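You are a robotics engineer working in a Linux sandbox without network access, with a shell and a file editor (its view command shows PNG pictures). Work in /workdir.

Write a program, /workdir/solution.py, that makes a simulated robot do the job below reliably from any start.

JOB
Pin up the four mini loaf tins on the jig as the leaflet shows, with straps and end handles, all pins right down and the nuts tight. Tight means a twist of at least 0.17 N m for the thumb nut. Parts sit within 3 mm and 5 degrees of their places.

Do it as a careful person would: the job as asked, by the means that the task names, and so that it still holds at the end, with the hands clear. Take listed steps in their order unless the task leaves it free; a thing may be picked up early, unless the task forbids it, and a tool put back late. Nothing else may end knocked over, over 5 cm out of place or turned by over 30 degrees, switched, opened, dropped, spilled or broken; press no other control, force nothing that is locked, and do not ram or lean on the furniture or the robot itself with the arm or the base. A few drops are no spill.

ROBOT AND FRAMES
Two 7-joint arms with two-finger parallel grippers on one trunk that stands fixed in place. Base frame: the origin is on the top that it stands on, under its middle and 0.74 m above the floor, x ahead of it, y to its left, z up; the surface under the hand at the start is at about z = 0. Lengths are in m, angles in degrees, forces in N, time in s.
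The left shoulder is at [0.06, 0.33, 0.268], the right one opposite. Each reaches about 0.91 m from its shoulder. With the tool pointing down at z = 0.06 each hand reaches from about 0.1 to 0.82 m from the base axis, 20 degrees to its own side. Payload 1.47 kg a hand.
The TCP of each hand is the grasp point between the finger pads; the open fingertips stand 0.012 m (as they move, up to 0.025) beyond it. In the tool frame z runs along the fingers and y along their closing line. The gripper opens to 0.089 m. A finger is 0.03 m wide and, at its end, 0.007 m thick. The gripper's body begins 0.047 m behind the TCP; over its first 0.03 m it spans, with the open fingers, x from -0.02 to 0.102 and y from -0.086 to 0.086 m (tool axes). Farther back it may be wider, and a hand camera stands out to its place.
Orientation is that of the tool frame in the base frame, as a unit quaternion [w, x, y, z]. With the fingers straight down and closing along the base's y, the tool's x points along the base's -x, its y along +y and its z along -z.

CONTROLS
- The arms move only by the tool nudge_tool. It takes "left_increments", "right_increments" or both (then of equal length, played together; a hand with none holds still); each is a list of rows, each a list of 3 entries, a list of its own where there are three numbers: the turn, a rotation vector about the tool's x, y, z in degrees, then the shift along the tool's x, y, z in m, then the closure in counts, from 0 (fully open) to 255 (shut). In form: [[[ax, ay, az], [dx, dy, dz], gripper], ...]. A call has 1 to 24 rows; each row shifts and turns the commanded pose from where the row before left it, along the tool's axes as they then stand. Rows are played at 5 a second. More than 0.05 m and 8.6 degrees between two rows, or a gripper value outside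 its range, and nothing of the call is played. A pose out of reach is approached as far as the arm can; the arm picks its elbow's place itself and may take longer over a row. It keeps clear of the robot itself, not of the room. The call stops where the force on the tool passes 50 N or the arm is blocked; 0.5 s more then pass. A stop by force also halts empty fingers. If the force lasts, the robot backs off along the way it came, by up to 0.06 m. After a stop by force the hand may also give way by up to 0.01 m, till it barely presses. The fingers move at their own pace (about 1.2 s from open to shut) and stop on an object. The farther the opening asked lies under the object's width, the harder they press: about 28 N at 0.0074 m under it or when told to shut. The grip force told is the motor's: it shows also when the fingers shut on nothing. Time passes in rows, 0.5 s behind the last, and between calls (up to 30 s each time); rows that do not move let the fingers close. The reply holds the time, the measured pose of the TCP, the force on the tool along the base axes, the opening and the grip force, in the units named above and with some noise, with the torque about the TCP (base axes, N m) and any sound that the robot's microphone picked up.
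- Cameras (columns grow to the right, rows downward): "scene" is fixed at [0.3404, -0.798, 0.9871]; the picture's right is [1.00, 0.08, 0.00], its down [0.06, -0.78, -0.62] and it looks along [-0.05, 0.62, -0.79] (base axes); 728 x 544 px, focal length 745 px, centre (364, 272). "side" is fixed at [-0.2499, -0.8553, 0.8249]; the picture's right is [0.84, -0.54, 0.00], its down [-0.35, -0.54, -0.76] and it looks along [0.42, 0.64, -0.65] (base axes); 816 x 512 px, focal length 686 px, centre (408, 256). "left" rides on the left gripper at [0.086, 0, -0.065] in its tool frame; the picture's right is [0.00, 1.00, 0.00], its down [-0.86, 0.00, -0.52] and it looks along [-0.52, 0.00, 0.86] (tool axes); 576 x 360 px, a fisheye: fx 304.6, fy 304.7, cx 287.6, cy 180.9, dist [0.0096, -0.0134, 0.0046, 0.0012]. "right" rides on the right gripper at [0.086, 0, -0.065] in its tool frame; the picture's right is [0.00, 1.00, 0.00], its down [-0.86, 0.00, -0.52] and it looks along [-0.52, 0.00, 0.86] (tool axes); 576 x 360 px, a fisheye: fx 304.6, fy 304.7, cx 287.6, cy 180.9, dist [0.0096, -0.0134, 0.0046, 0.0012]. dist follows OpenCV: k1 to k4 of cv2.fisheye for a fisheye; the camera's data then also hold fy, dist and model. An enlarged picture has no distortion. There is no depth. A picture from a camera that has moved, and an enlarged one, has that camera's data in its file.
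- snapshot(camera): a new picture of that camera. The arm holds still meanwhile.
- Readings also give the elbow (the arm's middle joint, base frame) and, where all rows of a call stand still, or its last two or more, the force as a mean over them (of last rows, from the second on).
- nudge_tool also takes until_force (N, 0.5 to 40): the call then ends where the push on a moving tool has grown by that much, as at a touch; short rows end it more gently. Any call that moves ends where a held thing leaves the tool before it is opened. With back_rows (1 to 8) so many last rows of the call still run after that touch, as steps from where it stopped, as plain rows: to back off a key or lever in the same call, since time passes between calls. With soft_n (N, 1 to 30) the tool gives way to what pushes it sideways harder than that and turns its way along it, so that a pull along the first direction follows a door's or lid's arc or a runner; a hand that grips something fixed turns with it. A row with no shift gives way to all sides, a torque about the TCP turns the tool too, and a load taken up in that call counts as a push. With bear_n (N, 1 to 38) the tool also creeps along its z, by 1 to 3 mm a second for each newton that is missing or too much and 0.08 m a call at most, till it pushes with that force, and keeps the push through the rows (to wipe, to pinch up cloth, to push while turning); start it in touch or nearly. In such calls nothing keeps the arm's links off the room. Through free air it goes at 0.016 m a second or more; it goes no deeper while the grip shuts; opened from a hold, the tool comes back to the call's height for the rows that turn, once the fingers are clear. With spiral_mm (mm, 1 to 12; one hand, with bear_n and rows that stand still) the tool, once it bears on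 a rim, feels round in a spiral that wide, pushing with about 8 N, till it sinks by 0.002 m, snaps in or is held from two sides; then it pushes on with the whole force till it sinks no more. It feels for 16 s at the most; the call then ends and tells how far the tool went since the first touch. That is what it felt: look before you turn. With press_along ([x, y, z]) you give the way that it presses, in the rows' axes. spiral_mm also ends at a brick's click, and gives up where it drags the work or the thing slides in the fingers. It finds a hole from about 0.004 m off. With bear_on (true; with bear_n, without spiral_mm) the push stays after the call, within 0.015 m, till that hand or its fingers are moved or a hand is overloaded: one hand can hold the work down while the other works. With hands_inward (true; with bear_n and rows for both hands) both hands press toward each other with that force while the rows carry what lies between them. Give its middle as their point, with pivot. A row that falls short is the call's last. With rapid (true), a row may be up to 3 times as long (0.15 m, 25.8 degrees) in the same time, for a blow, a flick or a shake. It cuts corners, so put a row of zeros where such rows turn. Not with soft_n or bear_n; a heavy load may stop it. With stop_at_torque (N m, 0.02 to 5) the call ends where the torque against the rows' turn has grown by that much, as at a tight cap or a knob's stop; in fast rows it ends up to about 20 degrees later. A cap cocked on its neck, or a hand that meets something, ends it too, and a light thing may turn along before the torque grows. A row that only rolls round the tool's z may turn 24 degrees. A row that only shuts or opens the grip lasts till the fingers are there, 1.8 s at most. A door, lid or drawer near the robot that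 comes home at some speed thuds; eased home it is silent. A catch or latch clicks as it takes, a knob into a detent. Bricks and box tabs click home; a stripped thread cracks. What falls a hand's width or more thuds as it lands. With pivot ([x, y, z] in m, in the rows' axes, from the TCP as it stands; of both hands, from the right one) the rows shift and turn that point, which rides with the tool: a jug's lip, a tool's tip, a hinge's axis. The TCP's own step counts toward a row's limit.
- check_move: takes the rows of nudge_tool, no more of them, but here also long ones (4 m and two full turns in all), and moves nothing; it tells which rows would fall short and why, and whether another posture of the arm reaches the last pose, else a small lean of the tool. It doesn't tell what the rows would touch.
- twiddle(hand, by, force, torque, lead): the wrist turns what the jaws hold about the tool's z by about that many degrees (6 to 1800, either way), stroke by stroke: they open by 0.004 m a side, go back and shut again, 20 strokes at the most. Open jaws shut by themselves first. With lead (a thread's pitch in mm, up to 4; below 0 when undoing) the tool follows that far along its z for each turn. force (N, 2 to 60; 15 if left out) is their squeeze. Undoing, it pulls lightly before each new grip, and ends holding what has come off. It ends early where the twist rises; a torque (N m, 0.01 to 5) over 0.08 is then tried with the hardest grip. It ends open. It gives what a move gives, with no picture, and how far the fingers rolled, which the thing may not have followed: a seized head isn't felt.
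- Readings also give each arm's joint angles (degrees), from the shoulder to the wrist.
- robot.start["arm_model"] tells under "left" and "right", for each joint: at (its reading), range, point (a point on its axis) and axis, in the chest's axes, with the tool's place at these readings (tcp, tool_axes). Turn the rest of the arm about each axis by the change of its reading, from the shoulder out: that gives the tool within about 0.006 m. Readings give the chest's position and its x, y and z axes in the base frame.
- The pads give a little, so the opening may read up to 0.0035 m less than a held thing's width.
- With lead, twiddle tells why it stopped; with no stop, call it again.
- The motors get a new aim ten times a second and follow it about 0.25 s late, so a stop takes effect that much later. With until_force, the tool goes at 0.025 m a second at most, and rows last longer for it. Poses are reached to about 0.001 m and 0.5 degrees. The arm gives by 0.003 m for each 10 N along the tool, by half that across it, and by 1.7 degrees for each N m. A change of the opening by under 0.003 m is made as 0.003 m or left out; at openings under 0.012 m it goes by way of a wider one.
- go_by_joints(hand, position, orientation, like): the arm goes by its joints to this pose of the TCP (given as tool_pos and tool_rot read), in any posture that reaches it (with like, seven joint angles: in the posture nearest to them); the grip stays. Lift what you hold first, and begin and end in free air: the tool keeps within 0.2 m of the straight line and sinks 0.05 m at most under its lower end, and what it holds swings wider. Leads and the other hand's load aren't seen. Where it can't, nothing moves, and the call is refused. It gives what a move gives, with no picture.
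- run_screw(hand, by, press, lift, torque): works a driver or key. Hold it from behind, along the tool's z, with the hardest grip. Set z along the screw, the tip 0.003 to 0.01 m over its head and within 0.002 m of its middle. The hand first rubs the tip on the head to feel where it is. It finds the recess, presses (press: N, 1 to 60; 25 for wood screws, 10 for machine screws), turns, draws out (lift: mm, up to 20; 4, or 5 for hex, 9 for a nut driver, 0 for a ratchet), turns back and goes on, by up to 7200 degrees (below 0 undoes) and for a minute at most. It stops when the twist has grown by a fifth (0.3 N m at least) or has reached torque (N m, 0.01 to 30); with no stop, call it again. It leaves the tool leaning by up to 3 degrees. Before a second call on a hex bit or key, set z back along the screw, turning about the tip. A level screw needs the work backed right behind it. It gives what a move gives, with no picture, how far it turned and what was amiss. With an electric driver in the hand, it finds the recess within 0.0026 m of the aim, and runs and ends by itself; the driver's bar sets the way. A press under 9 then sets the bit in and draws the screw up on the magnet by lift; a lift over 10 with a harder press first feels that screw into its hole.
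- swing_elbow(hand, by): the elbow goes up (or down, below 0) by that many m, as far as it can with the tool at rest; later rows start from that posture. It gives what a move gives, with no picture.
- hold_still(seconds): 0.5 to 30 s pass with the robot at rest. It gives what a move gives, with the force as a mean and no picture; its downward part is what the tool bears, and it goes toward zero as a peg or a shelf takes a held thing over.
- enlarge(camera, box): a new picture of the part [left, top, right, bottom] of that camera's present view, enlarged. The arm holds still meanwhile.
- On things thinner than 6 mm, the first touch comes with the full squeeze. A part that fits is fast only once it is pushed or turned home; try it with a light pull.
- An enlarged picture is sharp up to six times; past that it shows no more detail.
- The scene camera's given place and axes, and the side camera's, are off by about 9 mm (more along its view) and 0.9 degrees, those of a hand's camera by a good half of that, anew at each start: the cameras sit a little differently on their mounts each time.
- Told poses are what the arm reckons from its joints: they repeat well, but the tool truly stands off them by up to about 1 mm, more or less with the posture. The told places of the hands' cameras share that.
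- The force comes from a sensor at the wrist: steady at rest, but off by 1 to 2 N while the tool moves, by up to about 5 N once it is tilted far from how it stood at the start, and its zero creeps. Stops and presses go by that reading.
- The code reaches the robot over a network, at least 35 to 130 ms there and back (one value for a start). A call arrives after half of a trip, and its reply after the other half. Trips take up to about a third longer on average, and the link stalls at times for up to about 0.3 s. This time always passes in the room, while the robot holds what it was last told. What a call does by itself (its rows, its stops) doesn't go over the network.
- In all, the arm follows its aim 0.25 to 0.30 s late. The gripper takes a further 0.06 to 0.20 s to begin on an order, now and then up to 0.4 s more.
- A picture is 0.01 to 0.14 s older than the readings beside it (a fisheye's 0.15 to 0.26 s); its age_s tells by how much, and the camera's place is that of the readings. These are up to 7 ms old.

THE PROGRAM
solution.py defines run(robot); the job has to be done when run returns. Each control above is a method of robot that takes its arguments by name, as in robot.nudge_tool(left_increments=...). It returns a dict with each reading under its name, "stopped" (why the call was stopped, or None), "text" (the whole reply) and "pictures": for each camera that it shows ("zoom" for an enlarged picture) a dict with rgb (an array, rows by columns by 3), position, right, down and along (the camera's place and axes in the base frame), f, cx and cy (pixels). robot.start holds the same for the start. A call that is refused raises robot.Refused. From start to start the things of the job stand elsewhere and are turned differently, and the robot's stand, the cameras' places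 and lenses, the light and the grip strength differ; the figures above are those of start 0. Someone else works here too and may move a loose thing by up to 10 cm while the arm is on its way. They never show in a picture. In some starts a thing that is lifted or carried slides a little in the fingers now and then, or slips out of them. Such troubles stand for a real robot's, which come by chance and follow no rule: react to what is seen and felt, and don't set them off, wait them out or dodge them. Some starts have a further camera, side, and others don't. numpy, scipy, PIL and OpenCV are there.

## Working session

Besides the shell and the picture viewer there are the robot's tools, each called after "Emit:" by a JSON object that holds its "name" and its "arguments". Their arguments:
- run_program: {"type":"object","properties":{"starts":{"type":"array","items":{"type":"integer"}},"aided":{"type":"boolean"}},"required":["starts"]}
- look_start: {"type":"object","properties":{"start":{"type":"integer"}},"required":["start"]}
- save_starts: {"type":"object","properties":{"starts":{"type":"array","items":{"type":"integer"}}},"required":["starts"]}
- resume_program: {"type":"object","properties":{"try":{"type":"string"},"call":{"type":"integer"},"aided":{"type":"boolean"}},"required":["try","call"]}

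Start 0 reads:
t: 0.0
left_tool_pos: [0.317, -0.0449, 0.3689]
left_tool_rot: [0.0, 0.001, 1.0, 0.0]
left_wrist_force: [0.0, 0.0, 0.0]
left_moment: [0.0, 0.0, 0.0]
left_width: 0.0887
left_grip_force: 0.0
left_joint angles: [32.9, -4.5, 21.5, 98.4, 1.7, 85.8, -125.9]
left_elbow: [0.0711, 0.3, 0.564]
right_tool_pos: [0.1867, -0.7099, 0.3304]
right_tool_rot: [0.001, 0.0, 1.0, 0.001]
right_wrist_force: [0.0, 0.0, 0.0]
right_moment: [0.0, 0.0, 0.0]
right_width: 0.0887
right_grip_force: 0.1
right_joint angles: [-68.7, -15.2, -2.5, 115.8, -0.6, 79.4, 109.0]
right_elbow: [0.048, -0.306, 0.5651]
chest position: [-0.0, 0.0, 0.268]
chest axes: [[1.0, 0.0, 0.0], [0.0, 1.0, 0.0], [0.0, 0.0, 1.0]]
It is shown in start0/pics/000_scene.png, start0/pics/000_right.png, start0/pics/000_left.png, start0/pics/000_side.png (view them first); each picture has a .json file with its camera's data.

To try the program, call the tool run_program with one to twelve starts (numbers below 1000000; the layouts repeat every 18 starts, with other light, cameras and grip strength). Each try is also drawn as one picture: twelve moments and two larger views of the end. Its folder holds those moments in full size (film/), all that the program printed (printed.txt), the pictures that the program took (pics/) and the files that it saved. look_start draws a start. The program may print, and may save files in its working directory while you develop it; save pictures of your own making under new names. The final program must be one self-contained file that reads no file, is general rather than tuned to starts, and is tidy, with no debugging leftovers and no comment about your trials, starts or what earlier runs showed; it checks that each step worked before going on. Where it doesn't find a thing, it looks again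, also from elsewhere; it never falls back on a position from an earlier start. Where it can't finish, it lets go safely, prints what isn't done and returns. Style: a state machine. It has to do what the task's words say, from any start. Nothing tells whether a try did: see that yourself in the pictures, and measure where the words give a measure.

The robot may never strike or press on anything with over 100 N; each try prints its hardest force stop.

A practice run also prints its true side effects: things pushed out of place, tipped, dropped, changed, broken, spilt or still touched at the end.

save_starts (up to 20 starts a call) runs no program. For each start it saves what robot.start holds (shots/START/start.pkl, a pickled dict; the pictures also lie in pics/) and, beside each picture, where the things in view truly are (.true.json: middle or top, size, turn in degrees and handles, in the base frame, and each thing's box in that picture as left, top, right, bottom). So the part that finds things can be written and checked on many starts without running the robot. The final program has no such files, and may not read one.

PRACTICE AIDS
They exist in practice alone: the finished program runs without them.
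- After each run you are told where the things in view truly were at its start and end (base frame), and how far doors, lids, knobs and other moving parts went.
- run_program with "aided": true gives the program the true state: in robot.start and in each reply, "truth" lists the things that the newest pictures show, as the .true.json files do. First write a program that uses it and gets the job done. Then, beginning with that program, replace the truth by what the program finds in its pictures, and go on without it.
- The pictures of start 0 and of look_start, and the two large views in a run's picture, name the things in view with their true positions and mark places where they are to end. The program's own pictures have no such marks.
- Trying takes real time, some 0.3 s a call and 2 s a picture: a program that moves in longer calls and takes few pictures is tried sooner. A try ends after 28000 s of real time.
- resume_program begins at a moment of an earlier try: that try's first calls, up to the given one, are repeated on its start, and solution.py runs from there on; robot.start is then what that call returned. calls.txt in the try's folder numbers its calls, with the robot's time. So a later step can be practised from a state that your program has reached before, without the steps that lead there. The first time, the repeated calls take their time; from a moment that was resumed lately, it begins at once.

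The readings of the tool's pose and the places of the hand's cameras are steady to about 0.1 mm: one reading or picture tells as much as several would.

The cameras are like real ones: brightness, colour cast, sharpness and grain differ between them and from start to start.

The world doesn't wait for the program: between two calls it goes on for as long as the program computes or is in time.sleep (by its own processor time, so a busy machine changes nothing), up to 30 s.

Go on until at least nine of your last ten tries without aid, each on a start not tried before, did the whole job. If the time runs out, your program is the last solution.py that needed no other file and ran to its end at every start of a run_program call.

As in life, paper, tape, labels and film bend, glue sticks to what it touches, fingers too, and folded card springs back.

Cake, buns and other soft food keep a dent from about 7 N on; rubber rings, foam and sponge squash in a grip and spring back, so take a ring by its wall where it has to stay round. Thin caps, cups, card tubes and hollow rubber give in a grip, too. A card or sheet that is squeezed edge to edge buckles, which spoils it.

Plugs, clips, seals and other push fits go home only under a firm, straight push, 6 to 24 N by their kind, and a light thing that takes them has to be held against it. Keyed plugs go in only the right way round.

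```bash
cd /workdir; ls -laR . | head -60; for f in start0/pics/*.json; do echo $f; cat $f; echo; done; nproc; free -g; python3 --version
```

```text
.:
total 16
drwxr-xr-x  4 agent agent 4096 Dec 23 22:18 .
drwxr-xr-x 22 root  root  4096 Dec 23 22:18 ..
drwxr-xr-x  2 agent agent 4096 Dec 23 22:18 pics
drwxr-xr-x  3 agent agent 4096 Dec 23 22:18 start0

./pics:
total 8
drwxr-xr-x 2 agent agent 4096 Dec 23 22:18 .
drwxr-xr-x 4 agent agent 4096 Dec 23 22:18 ..

./start0:
total 12
drwxr-xr-x 3 agent agent 4096 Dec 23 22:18 .
drwxr-xr-x 4 agent agent 4096 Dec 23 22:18 ..
drwxr-xr-x 2 agent agent 4096 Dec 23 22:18 pics

./start0/pics:
total 1868
drwxr-xr-x 2 agent agent   4096 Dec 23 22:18 .
drwxr-xr-x 3 agent agent   4096 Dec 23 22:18 ..
-rw-r--r-- 1 agent agent    271 Jan  1  1970 000_left.json
-rw-r--r-- 1 agent agent 309054 Jan  1  1970 000_left.png
-rw-r--r-- 1 agent agent    270 Jan  1  1970 000_right.json
-rw-r--r-- 1 agent agent 332979 Jan  1  1970 000_right.png
-rw-r--r-- 1 agent agent    196 Jan  1  1970 000_scene.json
-rw-r--r-- 1 agent agent 536725 Jan  1  1970 000_scene.png
-rw-r--r-- 1 agent agent    199 Jan  1  1970 000_side.json
-rw-r--r-- 1 agent agent 699694 Jan  1  1970 000_side.png
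start0/pics/000_left.json
{"position": [0.2302, -0.0453, 0.4338], "right": [0.0005, 1.0, -0.0007], "down": [0.8565, -0.0, 0.5162], "along": [0.5162, -0.0008, -0.8564], "f": 304.6, "cx": 287.6, "cy": 180.9, "fy": 304.7, "dist": [0.0096, -0.0134, 0.0046, 0.0012], "model": "fisheye", "age_s": 0.245}
start0/pics/000_right.json
{"position": [0.1019, -0.7109, 0.3952], "right": [-0.0011, 1.0, 0.0007], "down": [0.8554, 0.0006, 0.518], "along": [0.5179, 0.0011, -0.8554], "f": 304.6, "cx": 287.6, "cy": 180.9, "fy": 304.7, "dist": [0.0096, -0.0134, 0.0046, 0.0012], "model": "fisheye", "age_s": 0.23}
start0/pics/000_scene.json
{"position": [0.3404, -0.798, 0.9871], "right": [0.9966, 0.0818, 0.0], "down": [0.0643, -0.7839, -0.6176], "along": [-0.0505, 0.6155, -0.7865], "f": 744.8, "cx": 364.0, "cy": 272.0, "age_s": 0.03}
start0/pics/000_side.json
{"position": [-0.2499, -0.8553, 0.8249], "right": [0.8392, -0.5438, 0.0], "down": [-0.3508, -0.5415, -0.764], "along": [0.4154, 0.6412, -0.6452], "f": 685.8, "cx": 408.0, "cy": 256.0, "age_s": 0.033}
2
               total        used        free      shared  buff/cache   available
Mem:               3           0           3           0           0           3
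Swap:              0           0           0
Python 3.13.15
```

View /workdir/start0/pics/000_scene.png

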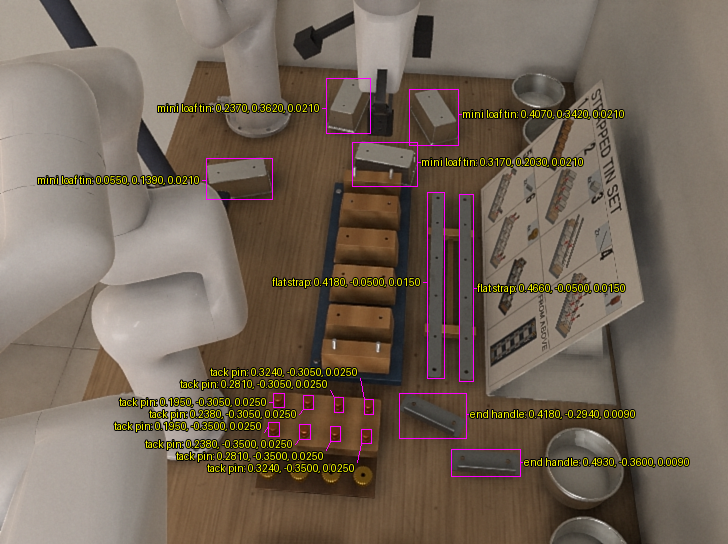

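View /workdir/start0/pics/000_right.png

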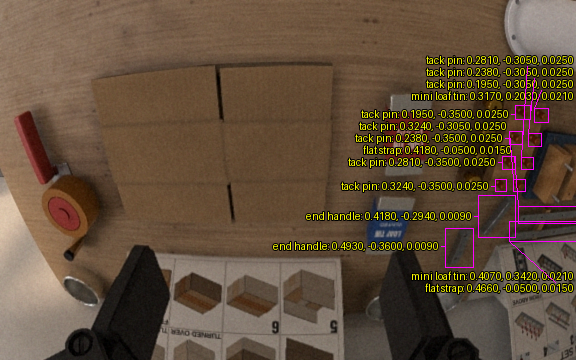

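View /workdir/start0/pics/000_left.png

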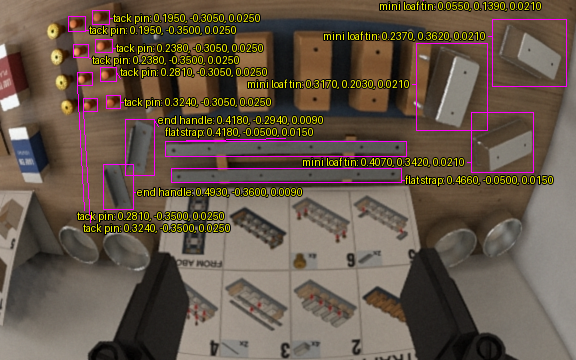

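View /workdir/start0/pics/000_side.png

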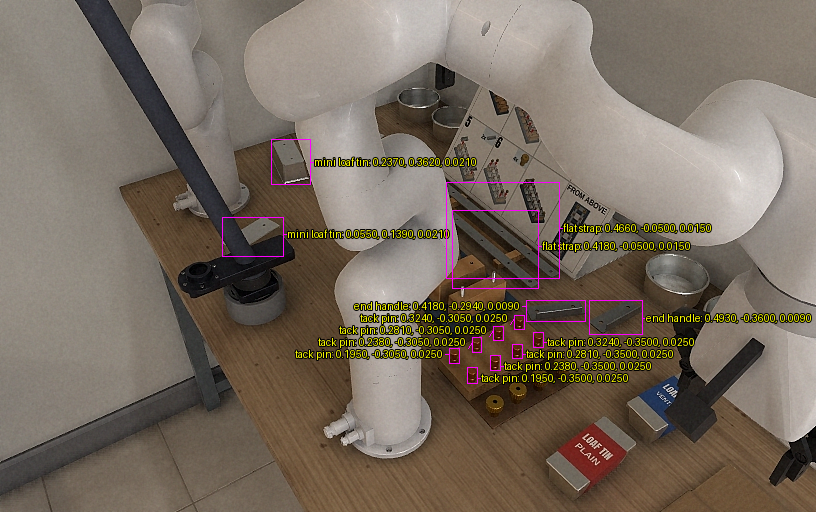

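Emit:
{"name": "save_starts", "arguments": {"starts": [0,1,2,3,4,5,6,7,8,9,10,11,12,13,14,15,16,17]}}

```text
shots/0: start.pkl, pics/000_scene.true.json, pics/000_right.true.json, pics/000_left.true.json, pics/000_side.true.json
shots/1: start.pkl, pics/000_scene.true.json, pics/000_right.true.json, pics/000_left.true.json, pics/000_side.true.json
shots/2: start.pkl, pics/000_scene.true.json, pics/000_right.true.json, pics/000_left.true.json, pics/000_side.true.json
shots/3: start.pkl, pics/000_scene.true.json, pics/000_right.true.json, pics/000_left.true.json, pics/000_side.true.json
shots/4: start.pkl, pics/000_scene.true.json, pics/000_right.true.json, pics/000_left.true.json, pics/000_side.true.json
shots/5: start.pkl, pics/000_scene.true.json, pics/000_right.true.json, pics/000_left.true.json, pics/000_side.true.json
shots/6: start.pkl, pics/000_scene.true.json, pics/000_right.true.json, pics/000_left.true.json, pics/000_side.true.json
shots/7: start.pkl, pics/000_scene.true.json, pics/000_right.true.json, pics/000_left.true.json, pics/000_side.true.json
shots/8: start.pkl, pics/000_scene.true.json, pics/000_right.true.json, pics/000_left.true.json, pics/000_side.true.json
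shots/9: start.pkl, pics/000_scene.true.json, pics/000_right.true.json, pics/000_left.true.json, pics/000_side.true.json
shots/10: start.pkl, pics/000_scene.true.json, pics/000_right.true.json, pics/000_left.true.json, pics/000_side.true.json
shots/11: start.pkl, pics/000_scene.true.json, pics/000_right.true.json, pics/000_left.true.json, pics/000_side.true.json
shots/12: start.pkl, pics/000_scene.true.json, pics/000_right.true.json, pics/000_left.true.json, pics/000_side.true.json
shots/13: start.pkl, pics/000_scene.true.json, pics/000_right.true.json, pics/000_left.true.json, pics/000_side.true.json
shots/14: start.pkl, pics/000_scene.true.json, pics/000_right.true.json, pics/000_left.true.json, pics/000_side.true.json
shots/15: start.pkl, pics/000_scene.true.json, pics/000_right.true.json, pics/000_left.true.json, pics/000_side.true.json
shots/16: start.pkl, pics/000_scene.true.json, pics/000_right.true.json, pics/000_left.true.json, pics/000_side.true.json
shots/17: start.pkl, pics/000_scene.true.json, pics/000_right.true.json, pics/000_left.true.json, pics/000_side.true.json
```

```bash
cd /workdir; ls shots/0 shots/0/pics; cat shots/0/pics/000_scene.true.json; echo; python3 -c "
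import pickle
d=pickle.load(open('shots/0/start.pkl','rb'))
for k,v in d.items():
    if k=='pictures':
        for c,p in v.items(): print(c,{a:(b if a!='rgb' else b.shape) for a,b in p.items()})
    else: print(k,v)
"
```

```text
shots/0:
pics
start.pkl

shots/0/pics:
000_left.json
000_left.png
000_left.true.json
000_right.json
000_right.png
000_right.true.json
000_scene.json
000_scene.png
000_scene.true.json
000_side.json
000_side.png
000_side.true.json
{"time_s": 0.0, "things": [{"name": "mini loaf tin", "centre": [0.055, 0.139, 0.021], "size": [0.056, 0.112, 0.042], "yaw": -73.0, "tilt": 0, "foot_top_z": [0.0, 0.042], "box": [206, 158, 272, 199]}, {"name": "mini loaf tin", "centre": [0.237, 0.362, 0.021], "size": [0.056, 0.112, 0.042], "yaw": 168.0, "tilt": 0, "foot_top_z": [0.0, 0.042], "box": [326, 78, 370, 133]}, {"name": "mini loaf tin", "centre": [0.317, 0.203, 0.021], "size": [0.056, 0.112, 0.042], "yaw": -100.0, "tilt": 0, "foot_top_z": [0.0, 0.042], "box": [352, 142, 417, 186]}, {"name": "mini loaf tin", "centre": [0.407, 0.342, 0.021], "size": [0.056, 0.112, 0.042], "yaw": 24.0, "tilt": 0, "foot_top_z": [0.0, 0.042], "box": [409, 89, 458, 145]}, {"name": "flat strap", "centre": [0.418, -0.05, 0.015], "size": [0.378, 0.02, 0.002], "yaw": -90.0, "tilt": 0, "foot_top_z": [0.014, 0.017], "box": [427, 192, 444, 378]}, {"name": "flat strap", "centre": [0.466, -0.05, 0.015], "size": [0.378, 0.02, 0.002], "yaw": -90.0, "tilt": 0, "foot_top_z": [0.014, 0.017], "box": [459, 194, 473, 381]}, {"name": "tack pin", "centre": [0.195, -0.305, 0.025], "size": [0.014, 0.014, 0.04], "yaw": -90.0, "tilt": 0, "foot_top_z": [0.005, 0.045], "box": [273, 393, 284, 407]}, {"name": "tack pin", "centre": [0.195, -0.35, 0.025], "size": [0.014, 0.014, 0.04], "yaw": -90.0, "tilt": 0, "foot_top_z":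 [0.005, 0.045], "box": [268, 422, 279, 436]}, {"name": "tack pin", "centre": [0.238, -0.305, 0.025], "size": [0.014, 0.014, 0.04], "yaw": -90.0, "tilt": 0, "foot_top_z": [0.005, 0.045], "box": [303, 395, 313, 409]}, {"name": "tack pin", "centre": [0.238, -0.35, 0.025], "size": [0.014, 0.014, 0.04], "yaw": -90.0, "tilt": 0, "foot_top_z": [0.005, 0.045], "box": [299, 424, 310, 439]}, {"name": "tack pin", "centre": [0.281, -0.305, 0.025], "size": [0.014, 0.014, 0.04], "yaw": -90.0, "tilt": 0, "foot_top_z": [0.005, 0.045], "box": [334, 397, 343, 412]}, {"name": "tack pin", "centre": [0.281, -0.35, 0.025], "size": [0.014, 0.014, 0.04], "yaw": -90.0, "tilt": 0, "foot_top_z": [0.005, 0.045], "box": [330, 426, 340, 441]}, {"name": "tack pin", "centre": [0.324, -0.305, 0.025], "size": [0.014, 0.014, 0.04], "yaw": -90.0, "tilt": 0, "foot_top_z": [0.005, 0.045], "box": [364, 399, 373, 414]}, {"name": "tack pin", "centre": [0.324, -0.35, 0.025], "size": [0.014, 0.014, 0.04], "yaw": -90.0, "tilt": 0, "foot_top_z": [0.005, 0.045], "box": [361, 429, 371, 443]}, {"name": "end handle", "centre": [0.418, -0.294, 0.009], "size": [0.032, 0.096, 0.017], "yaw": -114.0, "tilt": 0, "foot_top_z": [0.0, 0.017], "box": [399, 393, 466, 438]}, {"name": "end handle", "centre": [0.493, -0.36, 0.009], "size": [0.032, 0.096, 0.017], "yaw": -90.0, "tilt": 0, "foot_top_z": [0.0, 0.017], "box": [451, 449, 520, 476]}]}
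stopped None
text t: 0.0
left_tool_pos: [0.317, -0.0449, 0.3689]
left_tool_rot: [0.0, 0.001, 1.0, 0.0]
left_wrist_force: [0.0, 0.0, 0.0]
left_moment: [0.0, 0.0, 0.0]
left_width: 0.0887
left_grip_force: 0.0
left_joint angles: [32.9, -4.5, 21.5, 98.4, 1.7, 85.8, -125.9]
left_elbow: [0.0711, 0.3, 0.564]
right_tool_pos: [0.1867, -0.7099, 0.3304]
right_tool_rot: [0.001, 0.0, 1.0, 0.001]
right_wrist_force: [0.0, 0.0, 0.0]
right_moment: [0.0, 0.0, 0.0]
right_width: 0.0887
right_grip_force: 0.1
right_joint angles: [-68.7, -15.2, -2.5, 115.8, -0.6, 79.4, 109.0]
right_elbow: [0.048, -0.306, 0.5651]
chest position: [-0.0, 0.0, 0.268]
chest axes: [[1.0, 0.0, 0.0], [0.0, 1.0, 0.0], [0.0, 0.0, 1.0]]
t 0.0
left_tool_pos [0.317, -0.0449, 0.3689]
left_tool_rot [0.0, 0.001, 1.0, 0.0]
left_wrist_force [0.0, 0.0, 0.0]
left_moment [0.0, 0.0, 0.0]
left_width 0.0887
left_grip_force 0.0
left_joint angles [32.9, -4.5, 21.5, 98.4, 1.7, 85.8, -125.9]
left_elbow [0.0711, 0.3, 0.564]
right_tool_pos [0.1867, -0.7099, 0.3304]
right_tool_rot [0.001, 0.0, 1.0, 0.001]
right_wrist_force [0.0, 0.0, 0.0]
right_moment [0.0, 0.0, 0.0]
right_width 0.0887
right_grip_force 0.1
right_joint angles [-68.7, -15.2, -2.5, 115.8, -0.6, 79.4, 109.0]
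right_elbow [0.048, -0.306, 0.5651]
chest position [-0.0, 0.0, 0.268]
chest axes [[1.0, 0.0, 0.0], [0.0, 1.0, 0.0], [0.0, 0.0, 1.0]]
scene {'position': array([ 0.3404, -0.798 ,  0.9871]), 'right': array([0.9966, 0.0818, 0.    ]), 'down': array([ 0.0643, -0.7839, -0.6176]), 'along': array([-0.0505,  0.6155, -0.7865]), 'f': 744.8, 'cx': 364.0, 'cy': 272.0, 'age_s': 0.03, 'rgb': (544, 728, 3)}
right {'position': array([ 0.1019, -0.7109,  0.3952]), 'right': array([-1.1e-03,  1.0e+00,  7.0e-04]), 'down': array([8.554e-01, 6.000e-04, 5.180e-01]), 'along': array([ 0.5179,  0.0011, -0.8554]), 'f': 304.6, 'cx': 287.6, 'cy': 180.9, 'fy': 304.7, 'dist': array([ 0.0096, -0.0134,  0.0046,  0.0012]), 'model': 'fisheye', 'age_s': 0.23, 'rgb': (360, 576, 3)}
left {'position': array([ 0.2302, -0.0453,  0.4338]), 'right': array([ 5.e-04,  1.e+00, -7.e-04]), 'down': array([ 0.8565, -0.    ,  0.5162]), 'along': array([ 5.162e-01, -8.000e-04, -8.564e-01]), 'f': 304.6, 'cx': 287.6, 'cy': 180.9, 'fy': 304.7, 'dist': array([ 0.0096, -0.0134,  0.0046,  0.0012]), 'model': 'fisheye', 'age_s': 0.245, 'rgb': (360, 576, 3)}
side {'position': array([-0.2499, -0.8553,  0.8249]), 'right': array([ 0.8392, -0.5438,  0.    ]), 'down': array([-0.3508, -0.5415, -0.764 ]), 'along': array([ 0.4154,  0.6412, -0.6452]), 'f': 685.8, 'cx': 408.0, 'cy': 256.0, 'age_s': 0.033, 'rgb': (512, 816, 3)}
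arm_model {'left': {'at': [32.88, -4.46, 21.5, 98.43, 1.66, 85.77, -125.91], 'range': [[-175.0, 175.0], [-116.0, 118.0], [-175.0, 175.0], [-3.0, 181.0], [-175.0, 175.0], [-95.0, 178.0], [-175.0, 175.0]], 'point': [[0.06, 0.33, 0.0], [0.06, 0.33, 0.0], [0.0409, 0.3424, 0.2921], [0.0713, 0.2998, 0.2959], [0.2727, 0.0168, 0.3477], [0.2727, 0.0168, 0.3477], [0.3171, -0.0448, 0.2506]], 'axis': [[0.0, 0.0, -1.0], [0.5429, 0.8398, 0.0], [0.0653, -0.0422, -0.997], [0.812, 0.583, 0.0285], [-0.5834, 0.8088, 0.0746], [0.811, 0.585, -0.0004], [0.0008, -0.0004, 1.0]], 'slides': [False, False, False, False, False, False, False], 'tcp': [0.317, -0.0448, 0.1008], 'tool_axes': [[-1.0, 0.0019, 0.0008], [0.0019, 1.0, 0.0004], [-0.0008, 0.0004, -1.0]]}, 'right': {'at': [-68.7, -15.21, -2.52, 115.84, -0.55, 79.43, 108.99], 'range': [[-175.0, 175.0], [-116.0, 118.0], [-175.0, 175.0], [-3.0, 181.0], [-175.0, 175.0], [-95.0, 178.0], [-175.0, 175.0]], 'point': [[0.06, -0.33, 0.0], [0.06, -0.33, 0.0], [0.0321, -0.2584, 0.2828], [0.0483, -0.3064, 0.2965], [0.1616, -0.6385, 0.3095], [0.1616, -0.6385, 0.3095], [0.1864, -0.7102, 0.2124]], 'axis': [[0.0, 0.0, 1.0], [0.9317, 0.3632, 0.0], [-0.0953, 0.2445, 0.965], [0.9463, 0.3232, 0.0116], [0.3197, -0.9294, -0.1846], [0.9457, 0.3249, 0.0021], [0.0015, 0.0018, -1.0]], 'slides': [False, False, False, False, False, False, False], 'tcp': [0.1867, -0.7099, 0.0626], 'tool_axes': [[-1.0, 0.0004, -0.0015], [0.0004, 1.0, 0.0018], [0.0015, 0.0018, -1.0]]}}
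```

```bash
cd /workdir; mkdir -p w; python3 -c "
from PIL import Image
import numpy as np
for part in range(2):
    ims=[Image.open(f'shots/{i}/pics/000_scene.png') for i in range(part*9,part*9+9)]
    W=Image.new('RGB',(3*640,3*478))
    for k,im in enumerate(ims): W.paste(im.resize((640,478)),((k%3)*640,(k//3)*478))
    W.save(f'w/scenes{part}.png')
"
python3 - <<'E'
import json,pickle
for i in range(18):
    d=pickle.load(open(f'/workdir/shots/{i}/start.pkl','rb'))
    print(i,d['left_tool_pos'],d['right_tool_pos'],d['left_tool_rot'], list(d['pictures']), d['pictures']['scene']['position'],d['pictures']['scene']['along'],d['pictures']['scene']['rgb'].shape, d['arm_model']['left']['point'][0])
    t=json.load(open(f'/workdir/shots/{i}/pics/000_scene.true.json'))
    for n in ['mini loaf tin','flat strap','end handle','tack pin']:
        print('   ',n,[(x['centre'][:2],x['yaw']) for x in t['things'] if x['name']==n][:4], set(tuple(x['size']) for x in t['things'] if x['name']==n))
    print('   ',set(x['name'] for x in t['things']))
E
```

```text
0 [0.317, -0.0449, 0.3689] [0.1867, -0.7099, 0.3304] [0.0, 0.001, 1.0, 0.0] ['scene', 'right', 'left', 'side'] [ 0.3404 -0.798   0.9871] [-0.0505  0.6155 -0.7865] (544, 728, 3) [0.06, 0.33, 0.0]
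    mini loaf tin [([0.055, 0.139], -73.0), ([0.237, 0.362], 168.0), ([0.317, 0.203], -100.0), ([0.407, 0.342], 24.0)] {(0.056, 0.112, 0.042)}
    flat strap [([0.418, -0.05], -90.0), ([0.466, -0.05], -90.0)] {(0.378, 0.02, 0.002)}
    end handle [([0.418, -0.294], -114.0), ([0.493, -0.36], -90.0)] {(0.032, 0.096, 0.017)}
    tack pin [([0.195, -0.305], -90.0), ([0.195, -0.35], -90.0), ([0.238, -0.305], -90.0), ([0.238, -0.35], -90.0)] {(0.014, 0.014, 0.04)}
    {'end handle', 'mini loaf tin', 'flat strap', 'tack pin'}
1 [0.3836, 0.0814, 0.3338] [0.3946, -0.2411, 0.2886] [0.002, 0.0, 1.0, 0.0] ['scene', 'right', 'left', 'side'] [ 0.4887 -0.7639  1.1858] [-0.1651  0.5488 -0.8195] (544, 728, 3) [0.06, 0.33, 0.0]
    mini loaf tin [([0.094, 0.236], 98.0), ([0.25, 0.453], 32.0), ([0.381, 0.308], -80.0), ([0.459, 0.402], -82.0)] {(0.056, 0.112, 0.042)}
    flat strap [([0.418, 0.05], -90.0), ([0.466, 0.05], -90.0)] {(0.378, 0.02, 0.002)}
    end handle [([0.478, -0.229], -82.0), ([0.415, -0.327], -101.0)] {(0.032, 0.096, 0.017)}
    tack pin [([0.195, -0.205], -90.0), ([0.195, -0.25], -90.0), ([0.238, -0.205], -90.0), ([0.238, -0.25], -90.0)] {(0.014, 0.014, 0.04)}
    {'end handle', 'mini loaf tin', 'flat strap', 'tack pin'}
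2 [0.4489, 0.1128, 0.2752] [0.3781, -0.2657, 0.3364] [0.001, 0.0, 1.0, 0.0] ['scene', 'right', 'left', 'side'] [-0.2697 -0.5356  1.2773] [ 0.3488  0.4203 -0.8376] (544, 728, 3) [0.06, 0.33, 0.0]
    mini loaf tin [([0.138, 0.209], 155.0), ([0.24, 0.46], 104.0), ([0.403, 0.305], -114.0), ([0.414, 0.451], -95.0)] {(0.056, 0.112, 0.042)}
    flat strap [([0.418, 0.05], -90.0), ([0.466, 0.05], -90.0)] {(0.378, 0.02, 0.002)}
    end handle [([0.43, -0.183], -105.0), ([0.487, -0.288], -102.0)] {(0.032, 0.096, 0.017)}
    tack pin [([0.195, -0.205], -90.0), ([0.195, -0.25], -90.0), ([0.238, -0.205], -90.0), ([0.238, -0.25], -90.0)] {(0.014, 0.014, 0.04)}
    {'end handle', 'mini loaf tin', 'flat strap', 'tack pin'}
3 [0.38, 0.5158, 0.3131] [0.3904, 0.0313, 0.2998] [-0.001, 0.0, 1.0, 0.0] ['scene', 'right', 'left', 'side'] [-0.0774 -0.305   0.7844] [ 0.2843  0.6879 -0.6678] (544, 728, 3) [0.06, 0.33, 0.0]
    mini loaf tin [([0.087, 0.578], -55.0), ([0.073, 0.749], -122.0), ([0.375, 0.727], -86.0), ([0.345, 0.815], -82.0)] {(0.056, 0.112, 0.042)}
    flat strap [([0.418, 0.45], -91.0), ([0.466, 0.45], -90.0)] {(0.378, 0.02, 0.002)}
    end handle [([0.456, 0.199], 57.0), ([0.472, 0.075], -88.0)] {(0.032, 0.096, 0.017)}
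    tack pin [([0.195, 0.195], -90.0), ([0.195, 0.15], -90.0), ([0.238, 0.195], -90.0), ([0.238, 0.15], -90.0)] {(0.014, 0.014, 0.04)}
    {'end handle', 'mini loaf tin', 'flat strap', 'tack pin'}
4 [0.3836, 0.452, 0.3084] [0.3154, 0.054, 0.379] [0.0, 0.0, 1.0, 0.0] ['scene', 'right', 'left', 'side'] [-0.2582 -0.237   0.8832] [ 0.4687  0.4718 -0.7468] (544, 728, 3) [0.06, 0.33, 0.0]
    mini loaf tin [([0.166, 0.509], -8.0), ([0.142, 0.693], 137.0), ([0.369, 0.503], -104.0), ([0.293, 0.665], -82.0)] {(0.056, 0.112, 0.042)}
    flat strap [([0.418, 0.25], -90.0), ([0.466, 0.25], -90.0)] {(0.378, 0.02, 0.002)}
    end handle [([0.447, -0.018], -96.0), ([0.473, -0.094], -74.0)] {(0.032, 0.096, 0.017)}
    tack pin [([0.195, -0.005], -90.0), ([0.195, -0.05], -90.0), ([0.238, -0.005], -90.0), ([0.238, -0.05], -90.0)] {(0.014, 0.014, 0.04)}
    {'end handle', 'mini loaf tin', 'flat strap', 'tack pin'}
5 [0.3753, 0.1106, 0.3221] [0.3915, -0.2471, 0.3363] [0.0, 0.0, 1.0, 0.0] ['scene', 'right', 'left', 'side'] [ 0.57   -0.7749  1.1528] [-0.1814  0.5711 -0.8006] (544, 728, 3) [0.06, 0.33, 0.0]
    mini loaf tin [([0.185, 0.274], 122.0), ([0.248, 0.408], -111.0), ([0.337, 0.303], -86.0), ([0.458, 0.476], 62.0)] {(0.056, 0.112, 0.042)}
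    flat strap [([0.418, 0.05], -90.0), ([0.466, 0.05], -90.0)] {(0.378, 0.02, 0.002)}
    end handle [([0.478, -0.179], -82.0), ([0.454, -0.315], -106.0)] {(0.032, 0.096, 0.017)}
    tack pin [([0.195, -0.205], -90.0), ([0.195, -0.25], -90.0), ([0.238, -0.205], -90.0), ([0.238, -0.25], -90.0)] {(0.014, 0.014, 0.04)}
    {'end handle', 'mini loaf tin', 'flat strap', 'tack pin'}
6 [0.3712, 0.5013, 0.3525] [0.3892, 0.0443, 0.3332] [0.0, 0.0, 1.0, 0.0] ['scene', 'right', 'left', 'side'] [-0.5023 -0.3982  1.0713] [ 0.5411  0.49   -0.6835] (544, 728, 3) [0.06, 0.33, 0.0]
    mini loaf tin [([0.165, 0.496], -89.0), ([0.099, 0.616], 91.0), ([0.36, 0.532], -65.0), ([0.29, 0.657], 128.0)] {(0.056, 0.112, 0.042)}
    flat strap [([0.414, 0.252], -90.0), ([0.466, 0.25], -90.0)] {(0.378, 0.02, 0.002)}
    end handle [([0.489, -0.017], -98.0), ([0.45, -0.115], -104.0)] {(0.032, 0.096, 0.017)}
    tack pin [([0.195, -0.005], -90.0), ([0.195, -0.05], -90.0), ([0.238, -0.005], -90.0), ([0.238, -0.05], -90.0)] {(0.014, 0.014, 0.04)}
    {'end handle', 'mini loaf tin', 'flat strap', 'tack pin'}
7 [0.3635, 0.5276, 0.3276] [0.3899, 0.0344, 0.3257] [0.0, 0.001, 1.0, 0.0] ['scene', 'right', 'left', 'side'] [-0.0739 -0.2861  0.7984] [ 0.3019  0.6637 -0.6844] (544, 728, 3) [0.06, 0.33, 0.0]
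    mini loaf tin [([0.132, 0.665], 164.0), ([0.166, 0.842], 109.0), ([0.348, 0.735], -68.0), ([0.399, 0.869], 99.0)] {(0.056, 0.112, 0.042)}
    flat strap [([0.418, 0.45], -90.0), ([0.466, 0.45], -90.0)] {(0.378, 0.02, 0.002)}
    end handle [([0.43, 0.164], -95.0), ([0.47, 0.073], -68.0)] {(0.032, 0.096, 0.017)}
    tack pin [([0.195, 0.195], -90.0), ([0.195, 0.15], -90.0), ([0.238, 0.195], -90.0), ([0.238, 0.15], -90.0)] {(0.014, 0.014, 0.04)}
    {'end handle', 'mini loaf tin', 'flat strap', 'tack pin'}
8 [0.4062, 0.4724, 0.3288] [0.3847, 0.0759, 0.3468] [0.0, 0.0, 1.0, 0.0] ['scene', 'right', 'left', 'side'] [-0.1691 -0.1595  0.8731] [ 0.4393  0.5041 -0.7436] (544, 728, 3) [0.06, 0.33, 0.0]
    mini loaf tin [([0.135, 0.677], -122.0), ([0.174, 0.817], -158.0), ([0.443, 0.734], -97.0), ([0.398, 0.873], 27.0)] {(0.056, 0.112, 0.042)}
    flat strap [([0.418, 0.45], -90.0), ([0.466, 0.45], -90.0)] {(0.378, 0.02, 0.002)}
    end handle [([0.421, 0.184], -94.0), ([0.466, 0.078], -80.0)] {(0.032, 0.096, 0.017)}
    tack pin [([0.195, 0.195], -90.0), ([0.195, 0.15], -90.0), ([0.238, 0.195], -90.0), ([0.238, 0.15], -90.0)] {(0.014, 0.014, 0.04)}
    {'end handle', 'mini loaf tin', 'flat strap', 'tack pin'}
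9 [0.3509, 0.3654, 0.3773] [0.4626, 0.0141, 0.2792] [-0.001, 0.0, 1.0, 0.0] ['scene', 'right', 'left', 'side'] [-0.0279 -0.1247  0.9218] [ 0.2736  0.5005 -0.8214] (544, 728, 3) [0.06, 0.33, 0.0]
    mini loaf tin [([0.124, 0.64], -41.0), ([0.252, 0.883], -176.0), ([0.384, 0.709], -77.0), ([0.394, 0.882], -41.0)] {(0.056, 0.112, 0.042)}
    flat strap [([0.418, 0.45], -90.0), ([0.466, 0.45], -90.0)] {(0.378, 0.02, 0.002)}
    end handle [([0.502, 0.18], -79.0), ([0.435, 0.083], -76.0)] {(0.032, 0.096, 0.017)}
    tack pin [([0.195, 0.195], -90.0), ([0.195, 0.15], -90.0), ([0.238, 0.195], -90.0), ([0.238, 0.15], -90.0)] {(0.014, 0.014, 0.04)}
    {'end handle', 'mini loaf tin', 'flat strap', 'tack pin'}
10 [0.3777, 0.3927, 0.3699] [0.3912, 0.0027, 0.3789] [0.0, 0.0, 1.0, 0.0] ['scene', 'right', 'left', 'side'] [ 0.0077 -0.2487  0.8589] [ 0.2175  0.6221 -0.7521] (544, 728, 3) [0.06, 0.33, 0.0]
    mini loaf tin [([0.091, 0.717], 1.0), ([0.212, 0.847], 123.0), ([0.32, 0.715], -88.0), ([0.394, 0.848], 76.0)] {(0.056, 0.112, 0.042)}
    flat strap [([0.418, 0.45], -90.0), ([0.466, 0.45], -90.0)] {(0.378, 0.02, 0.002)}
    end handle [([0.499, 0.187], -71.0), ([0.483, 0.092], -100.0)] {(0.032, 0.096, 0.017)}
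    tack pin [([0.195, 0.195], -90.0), ([0.195, 0.15], -90.0), ([0.238, 0.195], -90.0), ([0.238, 0.15], -90.0)] {(0.014, 0.014, 0.04)}
    {'end handle', 'mini loaf tin', 'flat strap', 'tack pin'}
11 [0.3872, 0.059, 0.316] [0.38, -0.2648, 0.3144] [0.0, 0.0, 1.0, 0.0] ['scene', 'right', 'left', 'side'] [-0.226  -0.3956  0.9853] [ 0.4119  0.4107 -0.8135] (544, 728, 3) [0.06, 0.33, 0.0]
    mini loaf tin [([0.098, 0.213], 77.0), ([0.223, 0.396], -107.0), ([0.458, 0.328], -111.0), ([0.425, 0.484], -141.0)] {(0.056, 0.112, 0.042)}
    flat strap [([0.416, 0.053], -91.0), ([0.466, 0.05], -90.0)] {(0.378, 0.02, 0.002)}
    end handle [([0.432, -0.227], -80.0), ([0.436, -0.327], -65.0)] {(0.032, 0.096, 0.017)}
    tack pin [([0.195, -0.205], -90.0), ([0.195, -0.25], -90.0), ([0.238, -0.205], -90.0), ([0.238, -0.25], -90.0)] {(0.014, 0.014, 0.04)}
    {'end handle', 'mini loaf tin', 'flat strap', 'tack pin'}
12 [0.4363, 0.5025, 0.3582] [0.4619, 0.0292, 0.286] [0.0, 0.0, 1.0, 0.0] ['scene', 'right', 'left', 'side'] [-0.194  -0.2769  0.8924] [ 0.4672  0.4913 -0.7351] (544, 728, 3) [0.06, 0.33, 0.0]
    mini loaf tin [([0.162, 0.504], -119.0), ([0.087, 0.635], -44.0), ([0.31, 0.537], -105.0), ([0.289, 0.719], -78.0)] {(0.056, 0.112, 0.042)}
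    flat strap [([0.418, 0.25], -90.0), ([0.466, 0.25], -90.0)] {(0.378, 0.02, 0.002)}
    end handle [([0.489, -0.028], -106.0), ([0.431, -0.135], -77.0)] {(0.032, 0.096, 0.017)}
    tack pin [([0.195, -0.005], -90.0), ([0.195, -0.05], -90.0), ([0.238, -0.005], -90.0), ([0.238, -0.05], -90.0)] {(0.014, 0.014, 0.04)}
    {'end handle', 'mini loaf tin', 'flat strap', 'tack pin'}
13 [0.3478, 0.5025, 0.3805] [0.3189, 0.0355, 0.3782] [0.001, 0.002, 1.0, 0.001] ['scene', 'right', 'left', 'side'] [-0.0781 -0.0799  0.9428] [ 0.2642  0.4944 -0.8281] (544, 728, 3) [0.06, 0.33, 0.0]
    mini loaf tin [([0.077, 0.626], -42.0), ([0.247, 0.754], -76.0), ([0.41, 0.717], -98.0), ([0.321, 0.86], -112.0)] {(0.056, 0.112, 0.042)}
    flat strap [([0.418, 0.45], -90.0), ([0.466, 0.45], -90.0)] {(0.378, 0.02, 0.002)}
    end handle [([0.49, 0.182], -121.0), ([0.436, 0.101], -92.0)] {(0.032, 0.096, 0.017)}
    tack pin [([0.195, 0.195], -90.0), ([0.195, 0.15], -90.0), ([0.238, 0.195], -90.0), ([0.238, 0.15], -90.0)] {(0.014, 0.014, 0.04)}
    {'end handle', 'mini loaf tin', 'flat strap', 'tack pin'}
14 [0.3167, 0.0501, 0.3716] [0.3848, -0.2568, 0.3532] [0.0, 0.0, 1.0, 0.0] ['scene', 'right', 'left', 'side'] [ 0.5554 -0.6034  0.8351] [-0.2631  0.5309 -0.8055] (544, 728, 3) [0.06, 0.33, 0.0]
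    mini loaf tin [([0.225, 0.338], -91.0), ([0.188, 0.432], 116.0), ([0.377, 0.31], -102.0), ([0.32, 0.481], -171.0)] {(0.056, 0.112, 0.042)}
    flat strap [([0.418, 0.05], -90.0), ([0.466, 0.05], -90.0)] {(0.378, 0.02, 0.002)}
    end handle [([0.483, -0.243], -89.0), ([0.495, -0.312], -74.0)] {(0.032, 0.096, 0.017)}
    tack pin [([0.195, -0.205], -90.0), ([0.195, -0.25], -90.0), ([0.238, -0.205], -90.0), ([0.238, -0.25], -90.0)] {(0.014, 0.014, 0.04)}
    {'end handle', 'mini loaf tin', 'flat strap', 'tack pin'}
15 [0.3482, 0.5019, 0.2914] [0.39, 0.036, 0.3] [0.0, 0.001, 1.0, -0.001] ['scene', 'right', 'left', 'side'] [-0.3243 -0.3235  1.0815] [ 0.3999  0.5517 -0.732 ] (544, 728, 3) [0.06, 0.33, 0.0]
    mini loaf tin [([0.133, 0.703], -66.0), ([0.214, 0.845], -77.0), ([0.479, 0.742], -91.0), ([0.394, 0.895], -99.0)] {(0.056, 0.112, 0.042)}
    flat strap [([0.418, 0.45], -90.0), ([0.466, 0.45], -90.0)] {(0.378, 0.02, 0.002)}
    end handle [([0.421, 0.211], -84.0), ([0.459, 0.126], -75.0)] {(0.032, 0.096, 0.017)}
    tack pin [([0.195, 0.195], -90.0), ([0.195, 0.15], -90.0), ([0.238, 0.195], -90.0), ([0.238, 0.15], -90.0)] {(0.014, 0.014, 0.04)}
    {'end handle', 'mini loaf tin', 'flat strap', 'tack pin'}
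16 [0.3627, 0.4626, 0.3239] [0.3909, 0.0234, 0.3715] [0.001, 0.0, 1.0, 0.001] ['scene', 'right', 'left', 'side'] [-0.0613 -0.3084  0.7303] [ 0.2937  0.7127 -0.637 ] (544, 728, 3) [0.06, 0.33, 0.0]
    mini loaf tin [([0.075, 0.612], 13.0), ([0.221, 0.809], -132.0), ([0.393, 0.731], 115.0), ([0.449, 0.868], -127.0)] {(0.056, 0.112, 0.042)}
    flat strap [([0.418, 0.45], -90.0), ([0.466, 0.45], -90.0)] {(0.378, 0.02, 0.002)}
    end handle [([0.443, 0.203], 83.0), ([0.438, 0.123], -120.0)] {(0.032, 0.096, 0.017)}
    tack pin [([0.195, 0.195], -90.0), ([0.195, 0.15], -90.0), ([0.238, 0.195], -90.0), ([0.238, 0.15], -90.0)] {(0.014, 0.014, 0.04)}
    {'end handle', 'mini loaf tin', 'flat strap', 'tack pin'}
17 [0.3919, 0.4768, 0.3611] [0.4629, 0.0044, 0.3002] [0.0, -0.001, 1.0, 0.0] ['scene', 'right', 'left', 'side'] [ 0.0224 -0.2647  0.9079] [ 0.1451  0.566  -0.8115] (544, 728, 3) [0.06, 0.33, 0.0]
    mini loaf tin [([0.079, 0.566], -122.0), ([0.21, 0.748], 145.0), ([0.36, 0.627], -78.0), ([0.341, 0.75], 47.0)] {(0.056, 0.112, 0.042)}
    flat strap [([0.418, 0.35], -90.0), ([0.466, 0.35], -90.0)] {(0.378, 0.02, 0.002)}
    end handle [([0.475, 0.105], -97.0), ([0.309, -0.063], -74.0)] {(0.032, 0.096, 0.017)}
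    tack pin [([0.195, 0.095], -90.0), ([0.195, 0.05], -90.0), ([0.238, 0.095], -90.0), ([0.238, 0.05], -90.0)] {(0.014, 0.014, 0.04)}
    {'end handle', 'mini loaf tin', 'flat strap', 'tack pin'}
```

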